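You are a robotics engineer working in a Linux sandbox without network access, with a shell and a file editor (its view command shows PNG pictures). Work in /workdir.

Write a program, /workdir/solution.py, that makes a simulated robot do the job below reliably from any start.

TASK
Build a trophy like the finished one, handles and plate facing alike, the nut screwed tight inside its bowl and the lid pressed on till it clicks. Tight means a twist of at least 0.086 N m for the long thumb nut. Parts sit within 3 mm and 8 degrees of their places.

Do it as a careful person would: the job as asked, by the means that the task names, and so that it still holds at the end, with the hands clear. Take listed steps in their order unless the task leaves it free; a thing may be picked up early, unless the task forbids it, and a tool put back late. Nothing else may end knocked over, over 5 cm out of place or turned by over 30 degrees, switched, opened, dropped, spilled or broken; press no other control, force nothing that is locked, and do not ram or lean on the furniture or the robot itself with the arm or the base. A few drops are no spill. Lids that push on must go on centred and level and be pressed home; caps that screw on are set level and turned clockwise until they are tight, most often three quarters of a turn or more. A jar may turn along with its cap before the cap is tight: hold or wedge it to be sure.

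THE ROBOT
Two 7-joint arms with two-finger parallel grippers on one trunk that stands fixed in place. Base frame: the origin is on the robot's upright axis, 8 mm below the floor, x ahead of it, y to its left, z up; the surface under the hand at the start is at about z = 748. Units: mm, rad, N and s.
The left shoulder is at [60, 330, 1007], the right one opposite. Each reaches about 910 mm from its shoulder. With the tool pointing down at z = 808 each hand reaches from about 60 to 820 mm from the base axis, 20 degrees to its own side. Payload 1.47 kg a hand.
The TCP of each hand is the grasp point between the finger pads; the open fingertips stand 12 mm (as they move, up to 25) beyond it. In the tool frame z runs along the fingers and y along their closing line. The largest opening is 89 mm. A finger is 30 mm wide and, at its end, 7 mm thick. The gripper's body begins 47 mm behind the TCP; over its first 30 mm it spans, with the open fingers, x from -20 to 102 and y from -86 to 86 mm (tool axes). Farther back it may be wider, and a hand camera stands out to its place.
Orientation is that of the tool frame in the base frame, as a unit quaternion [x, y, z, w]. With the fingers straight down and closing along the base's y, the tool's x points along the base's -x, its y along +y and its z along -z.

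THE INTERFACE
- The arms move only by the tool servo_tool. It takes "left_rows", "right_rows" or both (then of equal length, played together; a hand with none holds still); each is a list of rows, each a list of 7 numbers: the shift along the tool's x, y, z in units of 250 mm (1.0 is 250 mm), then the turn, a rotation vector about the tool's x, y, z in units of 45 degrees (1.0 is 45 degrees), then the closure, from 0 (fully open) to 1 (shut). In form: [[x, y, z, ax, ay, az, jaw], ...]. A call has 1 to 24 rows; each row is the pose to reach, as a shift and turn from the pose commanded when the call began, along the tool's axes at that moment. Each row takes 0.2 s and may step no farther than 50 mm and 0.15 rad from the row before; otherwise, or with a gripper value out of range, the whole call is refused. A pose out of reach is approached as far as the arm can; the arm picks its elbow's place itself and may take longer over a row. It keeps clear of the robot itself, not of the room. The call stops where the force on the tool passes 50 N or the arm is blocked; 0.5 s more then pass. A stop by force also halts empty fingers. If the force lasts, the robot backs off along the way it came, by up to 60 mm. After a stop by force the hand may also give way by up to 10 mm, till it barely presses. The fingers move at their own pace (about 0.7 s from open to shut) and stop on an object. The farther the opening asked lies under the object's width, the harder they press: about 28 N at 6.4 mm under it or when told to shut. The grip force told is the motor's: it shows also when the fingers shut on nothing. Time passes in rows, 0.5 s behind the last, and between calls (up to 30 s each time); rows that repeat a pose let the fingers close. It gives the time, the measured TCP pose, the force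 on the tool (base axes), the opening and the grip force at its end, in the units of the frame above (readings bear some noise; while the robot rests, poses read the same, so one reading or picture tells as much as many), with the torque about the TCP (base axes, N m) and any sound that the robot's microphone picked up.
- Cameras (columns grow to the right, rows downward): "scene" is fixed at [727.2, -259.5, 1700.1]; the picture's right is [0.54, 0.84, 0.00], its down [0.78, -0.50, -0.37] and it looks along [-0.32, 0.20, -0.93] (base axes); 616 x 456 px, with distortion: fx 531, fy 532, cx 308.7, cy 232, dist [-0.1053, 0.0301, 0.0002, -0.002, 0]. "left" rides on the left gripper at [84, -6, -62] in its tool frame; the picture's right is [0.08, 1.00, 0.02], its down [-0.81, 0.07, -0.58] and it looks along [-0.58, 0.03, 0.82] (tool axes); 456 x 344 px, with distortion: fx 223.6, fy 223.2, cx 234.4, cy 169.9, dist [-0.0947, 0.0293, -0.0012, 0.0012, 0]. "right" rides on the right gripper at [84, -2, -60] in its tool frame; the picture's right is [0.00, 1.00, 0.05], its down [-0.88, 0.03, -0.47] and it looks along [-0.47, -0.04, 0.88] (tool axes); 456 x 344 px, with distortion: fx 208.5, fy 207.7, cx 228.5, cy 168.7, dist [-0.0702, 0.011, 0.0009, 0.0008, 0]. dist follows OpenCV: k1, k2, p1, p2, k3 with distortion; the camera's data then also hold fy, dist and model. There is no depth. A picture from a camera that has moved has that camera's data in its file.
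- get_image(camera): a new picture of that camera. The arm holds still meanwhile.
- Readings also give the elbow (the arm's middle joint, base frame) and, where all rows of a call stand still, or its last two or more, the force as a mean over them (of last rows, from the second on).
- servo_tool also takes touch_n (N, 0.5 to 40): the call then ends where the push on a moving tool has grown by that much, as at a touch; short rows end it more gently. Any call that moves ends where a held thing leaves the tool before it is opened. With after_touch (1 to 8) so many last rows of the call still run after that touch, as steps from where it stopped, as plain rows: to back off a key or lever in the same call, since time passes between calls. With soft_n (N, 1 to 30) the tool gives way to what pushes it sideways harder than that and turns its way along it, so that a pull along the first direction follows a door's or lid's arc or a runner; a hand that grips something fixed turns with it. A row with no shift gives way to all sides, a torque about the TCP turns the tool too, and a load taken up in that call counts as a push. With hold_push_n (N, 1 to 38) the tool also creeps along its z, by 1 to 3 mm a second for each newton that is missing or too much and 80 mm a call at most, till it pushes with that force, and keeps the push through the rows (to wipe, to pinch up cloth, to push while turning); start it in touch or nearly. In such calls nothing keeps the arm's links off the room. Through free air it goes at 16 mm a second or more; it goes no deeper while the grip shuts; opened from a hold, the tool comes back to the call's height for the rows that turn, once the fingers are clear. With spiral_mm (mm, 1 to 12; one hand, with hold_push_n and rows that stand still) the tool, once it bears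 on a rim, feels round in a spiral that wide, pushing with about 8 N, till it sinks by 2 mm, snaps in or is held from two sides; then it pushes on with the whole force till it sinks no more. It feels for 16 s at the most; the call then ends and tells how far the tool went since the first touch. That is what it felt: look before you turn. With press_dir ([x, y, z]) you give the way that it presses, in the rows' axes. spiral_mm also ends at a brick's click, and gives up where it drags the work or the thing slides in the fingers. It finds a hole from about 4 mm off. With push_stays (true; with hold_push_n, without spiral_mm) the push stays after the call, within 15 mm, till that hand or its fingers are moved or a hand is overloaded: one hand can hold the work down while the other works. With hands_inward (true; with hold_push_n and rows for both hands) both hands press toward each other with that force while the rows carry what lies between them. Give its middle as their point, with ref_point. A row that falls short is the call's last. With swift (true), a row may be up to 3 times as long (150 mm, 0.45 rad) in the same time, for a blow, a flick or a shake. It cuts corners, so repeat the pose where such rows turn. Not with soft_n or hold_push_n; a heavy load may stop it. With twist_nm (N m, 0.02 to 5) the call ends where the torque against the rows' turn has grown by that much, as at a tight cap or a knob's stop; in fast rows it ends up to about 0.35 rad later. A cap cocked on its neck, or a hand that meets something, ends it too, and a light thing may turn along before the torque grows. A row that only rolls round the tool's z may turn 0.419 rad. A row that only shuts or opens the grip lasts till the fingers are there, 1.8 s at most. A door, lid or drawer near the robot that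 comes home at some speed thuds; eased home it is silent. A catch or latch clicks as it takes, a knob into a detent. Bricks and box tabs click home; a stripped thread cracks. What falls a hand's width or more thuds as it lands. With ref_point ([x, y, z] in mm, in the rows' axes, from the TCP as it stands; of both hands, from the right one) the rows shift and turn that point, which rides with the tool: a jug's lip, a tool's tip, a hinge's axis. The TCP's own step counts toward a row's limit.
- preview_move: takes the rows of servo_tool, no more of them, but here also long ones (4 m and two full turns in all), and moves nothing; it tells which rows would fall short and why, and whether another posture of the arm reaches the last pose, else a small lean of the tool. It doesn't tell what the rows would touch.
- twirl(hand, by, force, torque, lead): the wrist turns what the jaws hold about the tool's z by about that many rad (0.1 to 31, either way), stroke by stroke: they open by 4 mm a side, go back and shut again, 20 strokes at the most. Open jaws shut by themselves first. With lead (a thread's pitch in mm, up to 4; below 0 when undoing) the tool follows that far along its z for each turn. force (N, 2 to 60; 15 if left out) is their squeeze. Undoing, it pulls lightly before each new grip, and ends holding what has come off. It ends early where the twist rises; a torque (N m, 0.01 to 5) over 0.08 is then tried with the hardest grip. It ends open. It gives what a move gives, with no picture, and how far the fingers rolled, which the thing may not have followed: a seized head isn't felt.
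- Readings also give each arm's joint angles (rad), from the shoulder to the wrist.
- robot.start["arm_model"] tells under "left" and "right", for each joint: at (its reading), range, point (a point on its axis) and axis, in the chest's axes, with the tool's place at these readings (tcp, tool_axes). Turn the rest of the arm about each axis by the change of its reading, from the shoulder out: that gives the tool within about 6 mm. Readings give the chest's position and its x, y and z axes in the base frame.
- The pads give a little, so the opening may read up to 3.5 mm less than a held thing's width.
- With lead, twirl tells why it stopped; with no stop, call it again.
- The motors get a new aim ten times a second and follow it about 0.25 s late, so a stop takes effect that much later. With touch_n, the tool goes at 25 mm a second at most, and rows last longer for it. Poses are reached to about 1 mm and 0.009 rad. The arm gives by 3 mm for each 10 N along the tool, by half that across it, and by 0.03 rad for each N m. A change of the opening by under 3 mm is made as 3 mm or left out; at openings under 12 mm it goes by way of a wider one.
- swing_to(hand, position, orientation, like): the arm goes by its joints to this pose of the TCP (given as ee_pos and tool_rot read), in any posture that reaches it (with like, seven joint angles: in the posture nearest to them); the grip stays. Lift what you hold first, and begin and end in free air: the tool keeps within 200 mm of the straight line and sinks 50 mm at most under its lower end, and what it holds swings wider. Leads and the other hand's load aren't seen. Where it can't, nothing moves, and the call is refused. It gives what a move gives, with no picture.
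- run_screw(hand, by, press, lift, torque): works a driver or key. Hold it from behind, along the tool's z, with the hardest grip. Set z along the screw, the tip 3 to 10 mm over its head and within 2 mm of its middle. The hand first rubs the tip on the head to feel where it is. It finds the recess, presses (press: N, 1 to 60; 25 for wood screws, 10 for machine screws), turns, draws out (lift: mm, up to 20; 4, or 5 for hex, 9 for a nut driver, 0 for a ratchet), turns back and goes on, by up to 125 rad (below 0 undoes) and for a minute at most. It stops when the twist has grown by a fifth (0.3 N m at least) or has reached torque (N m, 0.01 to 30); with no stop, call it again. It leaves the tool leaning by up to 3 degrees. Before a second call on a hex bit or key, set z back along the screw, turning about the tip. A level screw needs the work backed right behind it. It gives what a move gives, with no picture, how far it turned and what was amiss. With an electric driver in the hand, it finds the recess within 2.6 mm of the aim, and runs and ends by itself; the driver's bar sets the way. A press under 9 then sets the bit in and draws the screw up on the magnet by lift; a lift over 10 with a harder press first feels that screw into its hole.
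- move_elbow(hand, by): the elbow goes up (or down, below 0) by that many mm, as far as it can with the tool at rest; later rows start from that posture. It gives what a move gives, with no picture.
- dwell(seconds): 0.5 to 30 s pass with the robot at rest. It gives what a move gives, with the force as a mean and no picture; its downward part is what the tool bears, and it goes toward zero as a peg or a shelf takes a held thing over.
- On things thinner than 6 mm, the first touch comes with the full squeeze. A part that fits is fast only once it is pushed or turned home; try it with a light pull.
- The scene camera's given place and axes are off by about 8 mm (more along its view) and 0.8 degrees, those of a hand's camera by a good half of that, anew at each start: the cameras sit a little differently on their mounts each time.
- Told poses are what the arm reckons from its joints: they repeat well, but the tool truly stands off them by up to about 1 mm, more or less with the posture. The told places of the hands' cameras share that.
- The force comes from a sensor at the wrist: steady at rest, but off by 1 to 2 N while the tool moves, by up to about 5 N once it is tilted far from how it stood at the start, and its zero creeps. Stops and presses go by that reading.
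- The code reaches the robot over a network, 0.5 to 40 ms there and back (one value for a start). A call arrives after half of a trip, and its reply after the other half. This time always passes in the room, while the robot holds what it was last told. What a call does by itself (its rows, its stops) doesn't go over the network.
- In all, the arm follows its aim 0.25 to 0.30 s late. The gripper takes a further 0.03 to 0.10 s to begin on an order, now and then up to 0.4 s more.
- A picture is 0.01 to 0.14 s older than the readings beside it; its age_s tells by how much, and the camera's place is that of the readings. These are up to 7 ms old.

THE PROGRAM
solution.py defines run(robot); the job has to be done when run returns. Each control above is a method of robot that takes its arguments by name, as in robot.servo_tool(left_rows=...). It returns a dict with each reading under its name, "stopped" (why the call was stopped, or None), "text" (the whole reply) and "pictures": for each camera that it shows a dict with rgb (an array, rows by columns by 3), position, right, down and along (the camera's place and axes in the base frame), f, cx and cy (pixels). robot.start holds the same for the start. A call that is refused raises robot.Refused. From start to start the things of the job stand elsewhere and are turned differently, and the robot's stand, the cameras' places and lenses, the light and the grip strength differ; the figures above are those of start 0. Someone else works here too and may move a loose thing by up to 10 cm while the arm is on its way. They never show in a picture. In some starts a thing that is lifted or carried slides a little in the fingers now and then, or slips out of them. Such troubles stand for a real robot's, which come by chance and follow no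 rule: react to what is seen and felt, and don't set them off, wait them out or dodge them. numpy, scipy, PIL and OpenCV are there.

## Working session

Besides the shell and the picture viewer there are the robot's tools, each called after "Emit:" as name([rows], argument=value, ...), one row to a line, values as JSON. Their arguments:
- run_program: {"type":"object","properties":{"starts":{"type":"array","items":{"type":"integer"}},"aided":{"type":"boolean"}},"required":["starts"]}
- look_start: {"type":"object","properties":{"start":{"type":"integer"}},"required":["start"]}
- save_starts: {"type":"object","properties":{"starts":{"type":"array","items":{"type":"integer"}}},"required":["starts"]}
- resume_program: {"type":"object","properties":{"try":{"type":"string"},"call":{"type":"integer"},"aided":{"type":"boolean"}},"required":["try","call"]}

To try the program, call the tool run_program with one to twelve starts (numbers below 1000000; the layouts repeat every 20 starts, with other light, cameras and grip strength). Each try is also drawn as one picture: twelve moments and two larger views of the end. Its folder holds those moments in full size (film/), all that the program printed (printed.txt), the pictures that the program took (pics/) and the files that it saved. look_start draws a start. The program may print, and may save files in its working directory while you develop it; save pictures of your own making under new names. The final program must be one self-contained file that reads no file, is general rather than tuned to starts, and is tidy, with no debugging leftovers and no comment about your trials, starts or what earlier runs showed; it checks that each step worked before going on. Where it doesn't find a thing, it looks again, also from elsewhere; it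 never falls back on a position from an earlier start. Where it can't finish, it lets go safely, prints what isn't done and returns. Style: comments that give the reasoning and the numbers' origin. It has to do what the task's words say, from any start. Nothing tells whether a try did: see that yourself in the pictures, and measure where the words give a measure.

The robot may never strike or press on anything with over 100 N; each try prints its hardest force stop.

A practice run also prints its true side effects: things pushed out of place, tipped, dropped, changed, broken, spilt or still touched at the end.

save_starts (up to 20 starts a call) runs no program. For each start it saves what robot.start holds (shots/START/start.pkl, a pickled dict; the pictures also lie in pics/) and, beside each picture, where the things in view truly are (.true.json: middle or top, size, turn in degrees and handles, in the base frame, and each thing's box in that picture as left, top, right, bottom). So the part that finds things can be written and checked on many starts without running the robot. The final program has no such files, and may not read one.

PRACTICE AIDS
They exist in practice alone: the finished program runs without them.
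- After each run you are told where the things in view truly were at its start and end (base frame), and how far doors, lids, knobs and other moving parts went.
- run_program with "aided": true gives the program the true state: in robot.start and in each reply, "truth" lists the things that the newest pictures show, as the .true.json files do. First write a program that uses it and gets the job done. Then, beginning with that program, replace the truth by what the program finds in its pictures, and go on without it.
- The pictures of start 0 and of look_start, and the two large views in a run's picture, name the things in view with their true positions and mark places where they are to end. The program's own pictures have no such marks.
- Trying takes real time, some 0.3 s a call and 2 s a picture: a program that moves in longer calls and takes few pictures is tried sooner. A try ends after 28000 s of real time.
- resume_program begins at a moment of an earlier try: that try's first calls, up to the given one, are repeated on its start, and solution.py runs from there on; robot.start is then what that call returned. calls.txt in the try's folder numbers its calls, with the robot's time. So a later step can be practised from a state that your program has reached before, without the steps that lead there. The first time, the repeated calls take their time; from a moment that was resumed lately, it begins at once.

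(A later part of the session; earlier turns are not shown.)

```bash
cd /workdir && wc -l dev/*.py && cat dev/build.sh dev/tr.sh
```

```text
    70 dev/cal0.py
    70 dev/env.py
    12 dev/layouts.py
    45 dev/lib0.py
    93 dev/lib1.py
    10 dev/mont.py
    30 dev/ortho.py
   289 dev/p1_geom.py
   259 dev/p2_vision.py
   161 dev/p3_find.py
   212 dev/p4_arm.py
   101 dev/p5_plan.py
   366 dev/p6_task.py
    11 dev/sheet.py
    13 dev/t1.py
     7 dev/t10.py
    20 dev/t11.py
    19 dev/t2.py
     9 dev/t3.py
    19 dev/t4.py
    28 dev/t5.py
    18 dev/t6.py
    10 dev/t7.py
    24 dev/t8.py
    13 dev/t9.py
    35 dev/trace.py
    15 dev/truecal.py
    15 dev/x_head.py
  1974 total
#!/bin/sh
cd /workdir; cat dev/p[0-9]_*.py dev/trace.py > solution.py; python3 -c "import ast;ast.parse(open('solution.py').read())"
#!/bin/sh
# tr.sh RUN : compact trace
grep -v '^    \.' /workdir/runs/$1/trace.txt | grep -vE ' (stock|base before|expected) ' | sed -E 's/ \[ *-?[0-9.]+ +-?[0-9.]+ +[0-9]{3}\.[0-9 ]\] y-?[0-9]+//g; s/ +/ /g; s/\[ /[/g; s/ t0//g' | cut -c1-${2:-170}
```

```bash
cd /workdir && cat dev/p1_geom.py dev/p2_vision.py
```

```text
"""Builds the trophy: plate, plinth, collar, column, collar, stem, bowl, nut, lid.

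Everything is found by fitting the outlines of known shapes to the edges in the hand
cameras' pictures, because polished metal has no steady colour. Each part is looked at
again before it is gripped, in the hand, and in its place. Units: mm, rad, N.
"""
import collections
import functools
import itertools

import cv2
import numpy as np
from scipy.spatial import ConvexHull
from scipy.spatial.transform import Rotation

# ------------------------------------------------------------------------- poses

inv, norm, rad = np.linalg.inv, np.linalg.norm, np.radians
X, Y, Z = np.eye(3)


def pose(position=(0, 0, 0), axes=np.eye(3)):
    """A pose is a 4 x 4 matrix."""
    matrix = np.eye(4)
    matrix[:3, :3], matrix[:3, 3] = axes, position
    return matrix


def turn(vector):
    return pose(axes=cv2.Rodrigues(np.asarray(vector, float))[0])


def turn_of(matrix):
    return Rotation.from_matrix(matrix[:3, :3]).as_rotvec()


def moved(matrix, points):
    return np.asarray(points) @ matrix[:3, :3].T + matrix[:3, 3]


def unit(vectors):
    return vectors / np.maximum(norm(vectors, axis=-1, keepdims=True), 1e-9)


def heading(vector):
    return np.arctan2(vector[1], vector[0])


def wrapped(angle, period=2 * np.pi):
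    return (angle + period / 2) % period - period / 2


# ------------------------------------------------------------------------ shapes

class Shape:
    """A rigid body made of convex pieces, with rings (the rims of holes) drawn on it."""

    def __init__(self, pieces, rings=(), spacing=2.5, shortest_edge=0.0):
        self.pieces = [np.asarray(piece, float) for piece in pieces]
        self.rings, self.spacing, self.shortest_edge = list(rings), spacing, shortest_edge
        self.corners = np.vstack(self.pieces)
        self.middle = (self.corners.min(0) + self.corners.max(0)) / 2
        self.radius = norm(self.corners - self.middle, axis=1).max()
        self.hulls = [ConvexHull(piece) for piece in self.pieces]
        planes = [np.unique(hull.equations.round(4), axis=0) for hull in self.hulls]
        self.planes = np.vstack(planes).astype(np.float32)
        self.first_plane = np.cumsum([0] + [len(p) for p in planes[:-1]])

    def edges(self):
        """Points on all edges: place, stretch of edge, and the two faces' normals."""
        lines = []
        for hull in self.hulls:
            normals = hull.equations[:, :3]
            for face, k in np.ndindex(hull.neighbors.shape):
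                other = hull.neighbors[face, k]
                if face < other and normals[face] @ normals[other] < 0.9999:
                    ends = hull.points[np.delete(hull.simplices[face], k)]
                    lines.append((*ends, normals[face], normals[other]))
        for radius, height, facing in self.rings:
            ring = revolved([(radius, height)], 16 if radius < 10 else 32)
            lines += [(a, b, facing * Z, unit(facing * Z - 0.9 * unit((a + b) * (X + Y))))
                      for a, b in zip(ring, np.roll(ring, 1, 0))]
        samples = []
        for a, b, left, right in lines:
            if norm(b - a) > self.shortest_edge:
                count = max(1, round(norm(b - a) / self.spacing))
                samples += [(a + (b - a) * (k + 0.5) / count, (b - a) / count, left, right)
                            for k in range(count)]
        points, _, left, right = samples = np.array(samples).transpose(1, 0, 2)
        # Where two pieces meet flush, the body goes on beyond one face: no edge shows.
        beyond = [self.distance(points + a * left + b * right) < 0
                  for a, b in ((0.3, -0.1), (-0.1, 0.3), (0.3, 0.3))]
        return samples[:, ~(beyond[0] | beyond[1]) | beyond[2]].copy()

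    def skin(self):
        """Points about 3 mm apart along the corners and diagonals of all faces."""
        points = np.vstack([np.linspace(a, b, 2 + int(norm(b - a) / 3))
                            for hull in self.hulls for face in hull.points[hull.simplices]
                            for a, b in itertools.combinations(face, 2)])
        return points[np.unique(points // 2, axis=0, return_index=True)[1]]

    def outline(self, eye):
        """The creases and silhouettes that the eye sees, as points and stretches."""
        points, stretch, left, right = self.edges
        sight = eye - points
        front_left, front_right = (left * sight).sum(1) > 0, (right * sight).sum(1) > 0
        crease = (left * right).sum(1) < 0.77                  # bent by over 40 degrees
        drawn = np.flatnonzero((front_left != front_right) | (crease & front_left))
        drawn = drawn[~self.hides(points[drawn], eye)]
        # On a round surface the facets' edges zigzag; its true silhouette doesn't.
        along = unit(np.cross((left + right)[drawn], sight[drawn]))
        smooth = along * (along * stretch[drawn]).sum(1, keepdims=True)
        return points[drawn], np.where(crease[drawn, None], stretch[drawn], smooth)

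    def over_faces(self, points):
        return np.float32(points) @ self.planes[:, :3].T + self.planes[:, 3]

    def hides(self, points, eye, grown=-0.15):
        """Which points' lines of sight pass through the body."""
        start = self.over_faces(points) - np.float32(grown)
        fall = start - (self.over_faces(eye) - np.float32(grown))
        crossing = start / np.where(fall == 0, np.float32(-1e-6), fall)
        enters = np.maximum.reduceat(np.where(fall > 0, crossing, 0), self.first_plane, 1)
        leaves = np.minimum.reduceat(np.where(fall > 0, 1, crossing), self.first_plane, 1)
        return (enters < leaves).any(1)

    def distance(self, points):
        """How far points lie outside the body; an underestimate beyond its corners."""
        return np.maximum.reduceat(self.over_faces(points), self.first_plane, 1).min(1)


def box(xs, ys, zs):
    return np.array(list(itertools.product(xs, ys, zs)), float)


def revolved(profile, facets=32):
    """The corners of a profile of (radius, height) pairs turned about z."""
    angles = np.arange(facets) * 2 * np.pi / facets
    return np.array([(r * np.cos(a), r * np.sin(a), z) for r, z in profile for a in angles])


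def slab(outline, thickness):
    """The corners of an outline of (x, z) pairs given a thickness along y."""
    return np.array([(x, y, z) for x, z in outline for y in (-thickness / 2, thickness / 2)])


def mirrored(pieces, axis=X):
    return pieces + [piece * (1 - 2 * axis) for piece in pieces]


def star(outer, inner, height, thickness):
    def corner(k):
        radius = inner if k % 2 else outer
        return radius * np.sin(k * np.pi / 5), height + radius * np.cos(k * np.pi / 5)
    return [slab([corner(k - 1), corner(k), corner(k + 1), (0, height)], thickness)
            for k in range(0, 10, 2)]


# Sizes are measured in rectified close-ups. A part's origin is the middle of its foot.
TRAY_FLOOR = 4.0
BASE_TOP = 30.0
ROD = np.array([0.0, 14.0, 0.0])        # the rod's axis on the base
ROD_TOP = 148.7
SLOT = np.array([0.0, -43.0, BASE_TOP])  # where the plate stands, its lettering toward -y
POST_HEIGHT = 16.0
HOLE = 3.7

POST = [box(xs, SLOT[1] + np.array(ys), (BASE_TOP, BASE_TOP + POST_HEIGHT))
        for xs, ys in (((26, 36), (-4.8, 4.8)),)]
HANDLE = [slab(outline, 3.2) for outline in (
    [(26, 12), (25, 15), (42, 18), (41, 21)], [(42, 18), (41, 21), (44.6, 21), (44.6, 32), (41, 32)],
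    [(44.6, 32), (41, 32), (41, 35), (29, 33), (29, 30)])]
TRAY_CORNER = np.array([(x, y, z) for z in (1, 13.5) for x, y in (
    (100.2, 73), (103.2, 73), (101, 81), (93, 83.2), (93, 80.2))])
SHAPES = {
    "tray": Shape(mirrored([box((100.2, 103.2), (-73, 73), (1, 13.5))])
                  + mirrored([box((-93, 93), (80.2, 83.2), (1, 13.5))] + mirrored([TRAY_CORNER]), Y),
                  spacing=8, shortest_edge=50),
    "base": Shape([box((-45, 45), (-55, 55), (0, BASE_TOP)),
                   ROD + revolved([(2.6, BASE_TOP), (2.6, 132)], 12),
                   ROD + revolved([(3, 132), (3, ROD_TOP)], 12)] + mirrored(POST), spacing=3.5),
    "plate": Shape([box((-30.5, 30.5), (-1.5, 1.5), (0, 32))]),
    "plinth": Shape([box((-26.5, 26.5), (-26.5, 26.5), (0, 14))], [(HOLE, 14, 1), (HOLE, 0, -1)]),
    "collar": Shape([revolved([(20.4, 0), (21, 4), (20.1, 8)])], [(HOLE, 8, 1), (HOLE, 0, -1)]),
    "column": Shape([revolved([(15.6, 0), (15.6, 42)])], [(HOLE, 42, 1), (HOLE, 0, -1)]),
    "stem": Shape([revolved([(16.7, 0), (16.2, 2), (7, 9.5)]),
                   revolved([(6.5, 9), (10.3, 14.5), (7.5, 19)], 16),
                   revolved([(7.5, 18.5), (12.1, 24)])], [(HOLE, 24, 1), (HOLE, 0, -1)]),
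    "bowl": Shape([revolved([(11, 0), (17, 5), (23, 12), (27, 21), (29, 36)])]
                  + mirrored(HANDLE), [(26.5, 36, 1), (HOLE, 0, -1)]),
    "nut": Shape([revolved([(8, 0), (8, 40)], 20)], spacing=2),
    "lid": Shape([revolved([(25.5, 0), (25.5, 5)]),
                  revolved([(28.7, 5), (25.5, 12), (18.5, 20), (7, 28)])] + star(17.5, 8, 43.5, 7)),
}

# The finished trophy from the bottom up, with the height of each part's foot. The nut
# bears on the bowl's 11 mm floor, and the lid's 5 mm spigot goes down inside the bowl.
STACK = [("plinth", 30), ("collar", 44), ("column", 52), ("collar", 94), ("stem", 102),
         ("bowl", 126), ("nut", 137), ("lid", 156.5)]
PLACES = [("plate", pose(SLOT))] + [(name, pose(ROD + height * Z)) for name, height in STACK]
# The finished trophy is known by its round parts, and kept clear of however it is turned.
SHAPES["finished trophy"] = Shape([piece + height * Z for name, height in STACK[1:] if name != "nut"
                                   for piece in SHAPES[name].pieces if len(piece) > 16], spacing=4)
SHAPES["keep-out"] = Shape([revolved([(83, 0), (83, 30), (66, 62)]),
                            revolved([(46, 0), (46, 165), (18, 220)])])

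# A lying nut's flanks mirror the table. What shows is the band within 45 degrees of its top.
NUT_GLEAM = Shape([revolved([(5.8, 0.3), (5.8, 39.7)], 16) - 2.3 * X], spacing=2)

# The turn about its own z after which a thing has the same outline; the rest are round.
PERIOD = {"base": 2 * np.pi, "tray": np.pi, "plate": np.pi, "bowl": np.pi, "lid": np.pi,
          "plinth": np.pi / 2}
# How things lie when they don't stand upright, as turns in degrees.
FALLEN = {"nut": [90 * Y], "column": [90 * Y], "stem": [101 * Y, 180 * Y], "plate": [90 * X],
          "plinth": [90 * X], "bowl": [180 * X, 75 * X], "lid": [120 * X, 120 * Y]}


def resting_poses(name, fallen=False):
    """The ways that a thing can rest at the origin, with their ends about 4 mm apart."""
    poses = []
    for lean in [0 * X] + (FALLEN.get(name, []) if fallen else []):
        shape, leaning = SHAPES[name], turn(rad(lean))
        leaning = leaning @ pose(-shape.middle)
        corners = moved(leaning, shape.corners)
        period = 2 * np.pi if lean.any() else PERIOD.get(name, 0)
        count = 1 + int(period * norm(corners[:, :2], axis=1).max() / 4)
        poses += [pose(-corners[:, 2].min() * Z) @ turn(k * period / count * Z) @ leaning
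                  for k in range(count)]
    return poses


OPEN = 89.0
PALM = box((-25, 25), (-45, 45), (-77, -47))


def fingertip(width):
    """How far the tips stand beyond the TCP: they swing on 55 mm links, 12 mm when open."""
    return np.sqrt(55 ** 2 - (width / 2 - 9) ** 2) - 30.0


def finger_pieces(width):
    """Both fingers from the tips back, and the links that they swing on."""
    y, z = width / 2, fingertip(width)
    return mirrored([
        box((-15, 15), (y, y + 7), (z - 24, z)),
        box((-15, 15), (y, y + 11), (z - 40, z - 24)),
        np.vstack([box((-14, 14), (y + 3, y + 18), (z - 38,)),
                   box((-14, 14), (y + 3, y + 38), (z - 58, z - 68))]),
        np.vstack([box((-18, 18), (y + 3, y + 38), (z - 60,)), box((-18, 18), (12, 46), (-91,))]),
    ], Y)


class OpenFingers:
    """The silhouette of the open fingers as the hand's own camera sees it."""

    @staticmethod
    def outline(_eye):
        corners = OPEN / 2 * Y + [(-15, 0.4, -24), (-15, 0.4, 11), (11, 0.4, 11), (14, 2.5, 11),
                                  (14, 8.2, 11), (14, 8.2, -4), (14, 9.2, -6), (14, 9.2, -28)]
        ends = np.array(mirrored([np.vstack([
            np.linspace(a, b, round(norm(b - a)), endpoint=False)
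            for a, b in zip(corners, corners[1:])])], Y))
        return np.vstack(ends[:, 1:] + ends[:, :-1]) / 2, np.vstack(np.diff(ends, axis=1))


class Thing:
    """A shape at a pose in the base frame; support tells how well the pictures agree."""

    def __init__(self, name, at):
        self.name, self.shape, self.pose, self.support = name, SHAPES[name], at, 0.0

    @property
    def looks(self):
        return NUT_GLEAM if self.name == "nut" and self.pose[2, 0] < -0.9 else self.shape

    @property
    def middle(self):
        return moved(self.pose, self.shape.middle)

    @property
    def corners(self):
        return moved(self.pose, self.shape.corners)

    def distance(self, points):
        return self.shape.distance(moved(inv(self.pose), points))


# ---------------------------------------------------------------------- pictures

class View:
    """One picture. A hand's camera sits at the tool's pose times the arm's mount."""

    def __init__(self, picture, arm, width):
        self.arm, self.width = arm, width
        self.tool = told_pose(picture) @ inv(arm.told_mount)
        # cx and cy count from the picture's corner, OpenCV from the first pixel's middle.
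        lens = np.array([[picture["f"], 0, picture["cx"] - 0.5],
                         [0, picture.get("fy", picture["f"]), picture["cy"] - 0.5], [0, 0, 1]])
        # Undoing the distortion spreads the picture, so it gets a margin of 20 pixels.
        self.lens = lens + np.outer((20, 20, 0), Z)
        rows, columns = picture["rgb"].shape[:2]
        u, v = cv2.initUndistortRectifyMap(lens, np.array(picture.get("dist", [0.0] * 5)), None,
                                           self.lens, (columns + 40, rows + 40), cv2.CV_32F)
        self.rgb = cv2.remap(picture["rgb"], u, v, cv2.INTER_CUBIC, None, cv2.BORDER_REPLICATE)
        # Slopes of the logarithm don't depend on exposure; the offset tames dark grain.
        level = np.log(self.rgb.astype(np.float32) + np.float32(0.3 * self.rgb.mean()))
        level = cv2.GaussianBlur(level, (0, 0), 0.6)
        self.slopes = [cv2.Sobel(level, -1, dx, 1 - dx, scale=1 / 8) for dx in (1, 0)]
        self.framed = (u > 2) & (u < columns - 3) & (v > 2) & (v < rows - 3)
        self.framed[[0, -1]] = self.framed[:, [0, -1]] = False
        hand = finger_pieces(width) + [PALM]
        self.open = self.framed & ~self.silhouette(hand, self.tool, 3)     # shows the room

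    @property
    def camera(self):
        return self.tool @ self.arm.mount

    @property
    def matrix(self):
        return self.lens @ inv(self.camera)[:3]

    def project(self, points):
        rays = moved(self.matrix, points)
        return rays[..., :2] / np.maximum(rays[..., 2:], 1.0)

    def silhouette(self, pieces, at, grown=0):
        mask = np.zeros(self.rgb.shape[:2], np.uint8)
        for piece in pieces:
            pixels = np.clip(self.project(moved(at, piece)), -3000, 3000)
            cv2.fillConvexPoly(mask, cv2.convexHull(np.int32(pixels * 8 + 0.5)), 1, shift=3)
        kernel = cv2.getStructuringElement(cv2.MORPH_ELLIPSE, (2 * abs(grown) + 1,) * 2)
        return (cv2.dilate if grown > 0 else cv2.erode)(mask, kernel) > 0

    def outline(self, shape, at, others=(), mask=None):
        """What shows of a shape's outline: its points, their pixels, the normals in the
        picture, the pixels along those per mm of shift, and each stretch's length."""
        eye = self.camera[:3, 3]
        points, stretch = shape.outline(moved(inv(at), eye))
        points, stretch = moved(at, points), stretch @ at[:3, :3].T
        across = unit(np.cross(stretch, points - eye))
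        pixels, ahead, aside = self.project(np.array([points, points + stretch, points + across]))
        normals = unit((ahead - pixels)[:, ::-1] * (1, -1))
        gain = across * ((aside - pixels) * normals).sum(1, keepdims=True)
        lengths = norm(ahead - pixels, axis=1)
        seen = lookup(self.open if mask is None else mask, pixels) & (lengths > 0.2)
        for other in others:
            if seen.any() and self.may_hide(other, points[seen]):
                back = inv(other.pose)
                seen[seen] = ~other.shape.hides(moved(back, points[seen]), moved(back, eye))
        return points[seen], pixels[seen], normals[seen], gain[seen], lengths[seen]

    def may_hide(self, thing, points):
        eye = self.camera[:3, 3]
        passing = norm(np.cross(unit(points - eye), thing.middle - eye), axis=1)
        return passing.min() < thing.shape.radius

    def nearest_edges(self, pixels, normals, reach):
        """Along each normal: the offset of the likeliest edge, and its clarity (0 to 1)."""
        steps = np.arange(-reach - 0.5, reach + 0.6, 0.5)
        lines = np.float32(pixels[:, None] + steps[:, None] * normals[:, None])
        dx, dy = (cv2.remap(slope, lines, None, cv2.INTER_CUBIC) for slope in self.slopes)
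        nx, ny = normals.T[:, :, None, None]
        across, along = norm(dx * nx + dy * ny, axis=2), norm(dx * ny - dy * nx, axis=2)
        before, here, after = across[:, :-2], across[:, 1:-1], across[:, 2:]
        clear = clarity(here, along[:, 1:-1]) * (here >= before) * (here > after)
        merit = clear * here ** 0.3 * np.exp(-(steps[1:-1] / reach) ** 2 * 1.5)
        best = np.arange(len(pixels)), merit.argmax(1)
        bend = np.minimum((before + after - 2 * here)[best], -1e-6)
        between = np.clip((before - after)[best] / (4 * bend), -0.25, 0.25)
        return steps[1:-1][best[1]] + between, clear[best]

    def edge_maps(self):
        """For 8 directions of the normal: the clarity of edges nearby, from 0 to 100."""
        maps = []
        for angle in np.arange(8) * np.pi / 8:
            across, along = (norm(self.slopes[0] * np.float32(np.cos(a))
                                  + self.slopes[1] * np.float32(np.sin(a)), axis=2)
                             for a in (angle, angle + np.pi / 2))
            maps.append(cv2.GaussianBlur(100 * clarity(across, along), (0, 0), 0.7))
        return np.uint8(maps)

    def uncovered(self, things):
        """Where the picture shows the room, but none of these things."""
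        pieces = [moved(thing.pose, piece) for thing in things for piece in thing.shape.pieces]
        return self.open & ~self.silhouette(pieces, pose(), 2)

    def scan(self, shape, at, shifts, weights):
        """For each shift of a shape: the tallies of outline on an edge and in view."""
        points, _, normals, gain, lengths = self.outline(shape, at, mask=np.ones((1, 1), bool))
        ends = np.cumsum(lengths)
        picked = np.searchsorted(ends, (np.arange(48) + 0.5) / 48 * ends[-1])
        directions = np.rint(heading(normals[picked].T) * 8 / np.pi).astype(np.int32) % 8
        rays = (np.float32(moved(self.matrix, points[picked]).T)[:, :, None]
                + np.float32(self.matrix[:, :3] @ shifts.T)[:, None])
        rows, columns = weights.shape
        u, v = (np.int32(np.clip(ray / np.maximum(rays[2], 1) + 0.5, 0, size - 1))
                for ray, size in zip(rays, (columns, rows)))
        pixels = v * columns + u
        seen = np.float32(weights.take(pixels))
        clear = self.edge_maps.take(pixels + directions[:, None] * weights.size) * seen / 100
        return tally_terms(gain[picked]) * np.float32(ends[-1] / 48) @ np.float32([clear, seen > 0])


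def told_pose(picture):
    axes = np.array([picture["right"], picture["down"], picture["along"]]).T
    return pose(picture["position"], Rotation.from_matrix(axes).as_matrix())


def lookup(image, pixels):
    """The image at the pixels, or at its border for those beyond it."""
    limit = image.shape[1] - 1, image.shape[0] - 1
    index = np.clip(pixels + 0.5, 0, limit).astype(int)
    return image[index[..., 1], index[..., 0]]


def clarity(across, along):
    """0 for grain and for edges over 27 degrees off the expected way, up to 1 for clear ones."""
    strength = np.maximum(across - 2 * along, 0) ** 2
    return strength / (strength + 0.02 ** 2)


def tally_terms(gain):
    """A tally sums an outline's length, and the same by the way that it faces."""
    doubled = 2 * heading(gain.T)
    return np.float32([np.ones(len(gain)), np.cos(doubled), np.sin(doubled)])


def worth(tally):
    """The length of an outline that faces all ways. Parallel lines alone are worth nothing,
    since every pencil and table edge has them."""
    return np.sqrt(np.maximum(tally[0] ** 2 - tally[1] ** 2 - tally[2] ** 2, 0))


# How far a fit may expect a pose to be off: shifts (mm), then turns (rad), in base axes.
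RESTING = (20, 20, 0.01, 1e-4, 1e-4, 0.5)
UPRIGHT = (20, 20, 5, 1e-4, 1e-4, 0.5)
FREE = (20, 20, 5, 0.2, 0.2, 0.5)


def evidence(view, shape, at, reach, others=(), mask=None):
    """Weighted equations for the shift of a shape's outline points, and the tallies of
    outline (pixels) that lies on an edge and that shows at all."""
    points, pixels, normals, gain, lengths = view.outline(shape, at, others, mask)
    if len(points) < 5:
        return np.zeros((0, 3)), np.zeros((0, 3)), np.zeros(0), np.zeros((2, 3))
    offsets, clear = view.nearest_edges(pixels, normals, reach)
    weights = np.sqrt(lengths * clear / (1 + (offsets / (0.3 * reach)) ** 2))
    matched = lengths * clear / (1 + (offsets / 1.2) ** 4)
    return points, gain * weights[:, None], offsets * weights, [matched, lengths] @ tally_terms(gain).T


def twist_terms(points, gain, frame):
    """The equations' terms for a shift and a turn along the axes of a frame."""
    return np.hstack([gain @ frame[:3, :3], np.cross(points - frame[:3, 3], gain) @ frame[:3, :3]])


def nudged(at, frame, step):
    return frame @ pose(step[:3]) @ turn(step[3:]) @ inv(frame) @ at


def fit(thing, views, give=RESTING, reaches=(4, 3, 2, 2), others=(), axes=np.eye(3)):
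    """Moves a thing until its outline lies on the pictures' edges; returns it."""
    stiffness, total = 1 / np.square(give), np.zeros(6)
    for reach in reaches:
        frame = pose(thing.middle, axes)
        points, gain, offsets, tallies = zip(*(
            evidence(view, thing.looks, thing.pose, reach, others) for view in views))
        terms = twist_terms(np.vstack(points), np.vstack(gain), frame)
        step = np.linalg.solve(terms.T @ terms + np.diag(stiffness),
                               terms.T @ np.concatenate(offsets) - stiffness * total)
        if thing.name not in PERIOD:                 # a round thing's spin doesn't show
            axis = thing.pose[:3, 2] @ axes
            step[3:] -= axis * (axis @ step[3:])
        thing.pose, total = nudged(thing.pose, frame, step), total + step
        matched, shown = map(worth, sum(tallies))
        thing.support = matched / (shown + 10)       # a few pixels alone prove nothing
    return thing


def seeing(views, point, count):
    """The nearest views that show a point."""
    showing = [view for view in views if lookup(view.open, view.project(point))]
    return sorted(showing, key=lambda view: norm(view.camera[:3, 3] - point))[:count]


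def colours(view, points):
    """The logarithm of the colour at points, relative to the table's wood; NaN if hidden."""
    pixels = view.project(points)
    colour = np.log(lookup(view.rgb, pixels) + 8.0) - view.arm.wood
    return np.where(lookup(view.open, pixels)[..., None], colour, np.nan)


def typical(samples):
    """The median of what isn't NaN; NaN where nothing was seen."""
    return np.ma.median(np.ma.masked_invalid(samples), 0).filled(np.nan)


# The least and the most blueness (blue over green) and lightness, as colours() counts
# them, with room to spare for glare. What isn't listed is of brass.
TINTS = {"base": ((-0.15, -0.3), (0.6, 1.5)), "plinth": ((-0.15, -3), (0.7, 0.1)),
         "column": ((0.4, -2), (2.5, 0.5)), "nut": ((-0.05, -0.45), (0.7, 1.5)),
         "tray": ((-3, -3), (3, 3)), "finished trophy": ((-3, -3), (3, 3))}
BRASS = ((-3, -3), (0.0, 1.5))


def likeness(thing, views):
    """The support of the outline, lessened where the colour inside it is wrong."""
    inside = (thing.corners + thing.middle) / 2
    _, green, blue = np.nan_to_num(typical(np.vstack([colours(view, inside) for view in views])))
    tint = np.array([blue - green, green])
    return thing.support / (1 + 4 * norm(tint - np.clip(tint, *TINTS.get(thing.name, BRASS))))


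def search(name, views, spots, rests, others=(), give=RESTING, count=10):
    """The likeliest poses of a thing that rests on one of the spots, the best first."""
    # Edges where other things stand count half: they may well be theirs.
    weights = {view: np.float32(0.5) * view.open * (1 + np.uint8(view.uncovered(others)))
               for view in views}
    scores, ways = np.zeros(len(spots)), np.zeros(len(spots), int)
    tiles = (spots - spots.min(0, initial=1e4))[:, :2] // 160 @ (1000, 1)
    for tile in np.unique(tiles):                 # an outline hardly changes within a tile
        members = np.flatnonzero(tiles == tile)
        centre = spots[members].mean(0)
        nearest = seeing(views, centre, 5)
        for way, rest in enumerate(rests if nearest else ()):
            thing = Thing(name, pose(centre) @ rest)
            matched, shown = map(worth, sum(
                view.scan(thing.looks, thing.pose, spots[members] - centre, weights[view])
                for view in nearest))
            score = matched / (shown + 0.2 * shown.max() + 20)
            better = score > scores[members]
            scores[members[better]], ways[members[better]] = score[better], way
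    found = []
    while len(found) < count and scores.any():
        best = scores.argmax()
        scores[norm((spots - spots[best])[:, :2], axis=1) < 7] = 0
        thing = Thing(name, pose(spots[best]) @ rests[ways[best]])
        nearest = seeing(views, spots[best], 8)
        if nearest:
            thing.support = likeness(fit(thing, nearest, give, others=others), nearest)
            thing.support *= min(len(nearest), 3) / min(len(views), 3)   # one view may deceive
            found.append(thing)
    return sorted(found, key=lambda thing: -thing.support)
```

```bash
cd /workdir && cat dev/p3_find.py
```

```text
# --------------------------------------------------------------------- the bench

NOMINAL_TABLE = 745.0      # the robot stands up to about 15 mm higher or lower than this
SEEN = 0.4                 # real things get a support of 0.45 to 0.9, look-alikes up to 0.4
DISTINCT = ["bowl", "lid", "plinth", "column", "collar", "stem", "plate", "nut"]


def grid(step, height):
    """Points all over the part of the table that the arms can reach."""
    return np.stack(np.broadcast_arrays(np.arange(200, 850, step)[:, None],
                                        np.arange(-750, 750, step), height), -1).astype(float)


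def aim_camera(view):
    """Corrects a camera's told place roughly, by where it sees its own open fingers."""
    steps = np.arange(-16.0, 17)
    shifts = box(steps, steps, 2 * steps)          # the error is largest along the view
    matched, shown = view.scan(OpenFingers, view.tool, shifts @ view.camera[:3, :3].T, view.framed)[:, 0]
    view.arm.mount = view.arm.mount @ pose(-shifts[(matched / (shown + 100)).argmax()])


def calibrate(fingers, views, things):
    """Fits both cameras' mounts, the things' places and their common height all at once:
    the fingers fix where a camera sits, and views from all sides fix where it looks.
    Returns by how much the things, and so the table, rose."""
    arms = [view.arm for view in fingers]
    give = np.array(([5] * 3 + [0.006] * 3) * 2 + [10] + [10, 10, 0.2] * len(things))
    total = np.zeros(len(give))
    for reach in (6, 4, 3, 2, 2):
        normal, pull = np.diag(give ** -2), -total * give ** -2
        sights = [(view, None) for view in fingers] + [
            (view, k) for k, thing in enumerate(things) for view in seeing(views, thing.middle, 12)]
        for view, k in sights:
            columns = [6 * arms.index(view.arm) + axis for axis in range(6)]
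            if k is None:
                points, gain, offsets, _ = evidence(view, OpenFingers, view.tool, reach, (), view.framed)
                terms, weight = -twist_terms(points, gain, view.camera), 10
            else:
                points, gain, offsets, _ = evidence(view, things[k].shape, things[k].pose, reach)
                own = twist_terms(points, gain, pose(things[k].middle))[:, (2, 0, 1, 5)]
                terms, weight = np.hstack([-twist_terms(points, gain, view.camera), own]), 1
                columns += [12, 13 + 3 * k, 14 + 3 * k, 15 + 3 * k]
            normal[np.ix_(columns, columns)] += weight * terms.T @ terms
            pull[columns] += weight * terms.T @ offsets
        step = np.linalg.solve(normal, pull)
        total += step
        for arm, change in zip(arms, step[:12].reshape(2, 6)):
            arm.mount = nudged(arm.mount, arm.mount, change)
        for thing, (x, y, yaw) in zip(things, step[13:].reshape(-1, 3)):
            thing.pose = nudged(thing.pose, pose(thing.middle), (x, y, step[12], 0, 0, yaw))
    return total[12]


def has_hole(view, nut, height):
    """How much more the middle of a nut's end varies in brightness than a plain end would."""
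    inside = moved(nut.pose, revolved([(1, height), (2, height), (3, height), (5.5, height)], 12))
    lightness = np.nan_to_num(colours(view, inside).mean(1))
    return np.median(lightness[36:]) - np.percentile(lightness[:36], 15)


def lettering(view, plate, side):
    """How busy a face of the plate is along its lines: letters, or else a smooth mirror."""
    lines = box(np.arange(-20.0, 21), (1.5 * side,), np.arange(8.0, 25)).reshape(41, -1, 3)
    lightness = np.nan_to_num(colours(view, moved(plate.pose, lines))[..., 0])
    return np.median(abs(np.diff(lightness, axis=0)).mean(1))


class Bench:
    """The table and the things on it, as the pictures show them."""

    def __init__(self, fingers, views):
        self.table, self.trays, self.parts, self.base = NOMINAL_TABLE, [], [], None
        for view in fingers:
            aim_camera(view)
            spots = grid(12, self.table)[20:45].reshape(-1, 3)       # mostly bare wood
            view.arm.wood = typical(np.vstack([
                colours(other, spots) for other in views if other.arm is view.arm]))
        self.find_trays(views, np.arange(-21.0, 22, 3))
        self.table = np.mean([tray.pose[2, 3] for tray in self.trays])
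        self.settle(self.trays)
        self.table += calibrate(fingers, views, self.trays)
        models = search("finished trophy", views, grid(3, self.table).reshape(-1, 3), [pose()])
        self.keep_out = [Thing("keep-out", model.pose) for model in models[:1] if model.support > 0.35]
        self.take_stock(views, [name for name, _ in PLACES])
        sharp = [part for part in self.parts if part.name in ("plinth", "collar", "column", "bowl")]
        self.table += calibrate(fingers, views, [self.base] + sharp)
        for thing in self.settle(self.trays + self.parts):
            fit(thing, seeing(views, thing.middle, 8))

    def others(self, without=None):
        return [thing for thing in self.trays + self.keep_out + [self.base] + self.parts
                if thing is not without]

    def find_trays(self, views, heights):
        """The reddest and the bluest patch give the trays, and their rims the exact places."""
        spots, steps = grid(4, self.table), np.arange(-21.0, 22, 3)
        mosaic = np.nan_to_num(typical([colours(view, spots) for view in views]))
        self.trays = []
        for hue in ((1, -1, 0), (-1, 0, 1)):
            tinted = mosaic @ hue > cv2.blur(mosaic @ hue, (30, 30)).max() / 2
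            patches = cv2.connectedComponents(np.uint8(tinted))[1]
            patch = spots[patches == 1 + np.bincount(patches.ravel())[1:].argmax()]
            middle = (*cv2.minAreaRect(np.float32(patch[:, :2]))[0], self.table)
            self.trays += search("tray", views, middle + box(steps, steps, heights),
                                 resting_poses("tray"), give=UPRIGHT if heights.any() else RESTING)[:1]

    def floor(self, points):
        """The points, moved up or down onto the table, a tray's floor or the base."""
        points = points * (X + Y) + self.table * Z
        levels = [(tray, (103, 83), TRAY_FLOOR) for tray in self.trays]
        for thing, half_size, height in levels + [(self.base, (45, 55), BASE_TOP)] * bool(self.base):
            inside = (abs(moved(inv(thing.pose), points))[..., :2] < half_size).all(-1)
            points[inside, 2] = self.table + height
        return points

    def settle(self, things):
        for thing in things:
            if thing in self.trays:
                thing.pose[2, 3] = self.table
            else:
                thing.pose[2, 3] += self.floor(thing.middle)[2] - thing.corners[:, 2].min()
        return things

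    def take_stock(self, views, names, fallen=()):
        """Finds the base and the named parts, the most distinct ones first."""
        spots = self.floor(grid(3, self.table).reshape(-1, 3))
        spots = spots[np.min([norm(spots - tray.middle, axis=1) for tray in self.trays], 0) < 350]
        for thing in self.keep_out:
            spots = spots[thing.distance(spots + Z) > 0]
        if not self.base or fit(self.base, seeing(views, self.base.middle, 8)).support < SEEN:
            base = search("base", views, spots, resting_poses("base"), self.trays + self.keep_out)[0]
            base.shape = self.base.shape if self.base else base.shape
            self.base = base
        self.parts, self.felt = [], []             # felt: where fingers met something unseen
        for name in sorted(names, key=DISTINCT.index):
            found = search(name, views, spots, resting_poses(name, name in ("nut", *fallen)), self.others())
            trace("stock", name, *found[:2])
            self.parts += [part for part in found if part.support > SEEN and not any(
                other.distance(part.middle[None]) < 0 for other in self.others())][:1]
        self.map_surface(views)

    def map_surface(self, views):
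        """Edges that no known thing explains are clutter; smooth wood is room to put things."""
        spots = self.floor(grid(2.5, self.table))
        samples = []
        for view in views:
            pixels = view.project(spots + 5 * Z)
            rough = lookup(norm(np.dstack(view.slopes), axis=2), pixels)
            seen = lookup(view.uncovered(self.others()), pixels)
            samples.append(np.where(seen[..., None], np.dstack([rough, colours(view, spots)]), np.nan))
        rough, red, green, blue = np.nan_to_num(typical(samples), nan=-9).transpose(2, 0, 1)
        self.clutter = spots[rough > 0.06] + 14 * Z           # as high as the trays' pegs
        bare = (rough < 0.05) & (abs(green) < 0.35) & (abs(red - blue) < 0.2)
        room = 2.5 * cv2.distanceTransform(cv2.medianBlur(np.uint8(bare), 5), cv2.DIST_L2, 5)
        self.bare = np.dstack([spots, room])[::4, ::4].reshape(-1, 4)

    def obstacles(self, without=None):
        return np.vstack([moved(thing.pose, thing.shape.skin) for thing in self.others(without)]
                         + self.felt)
```

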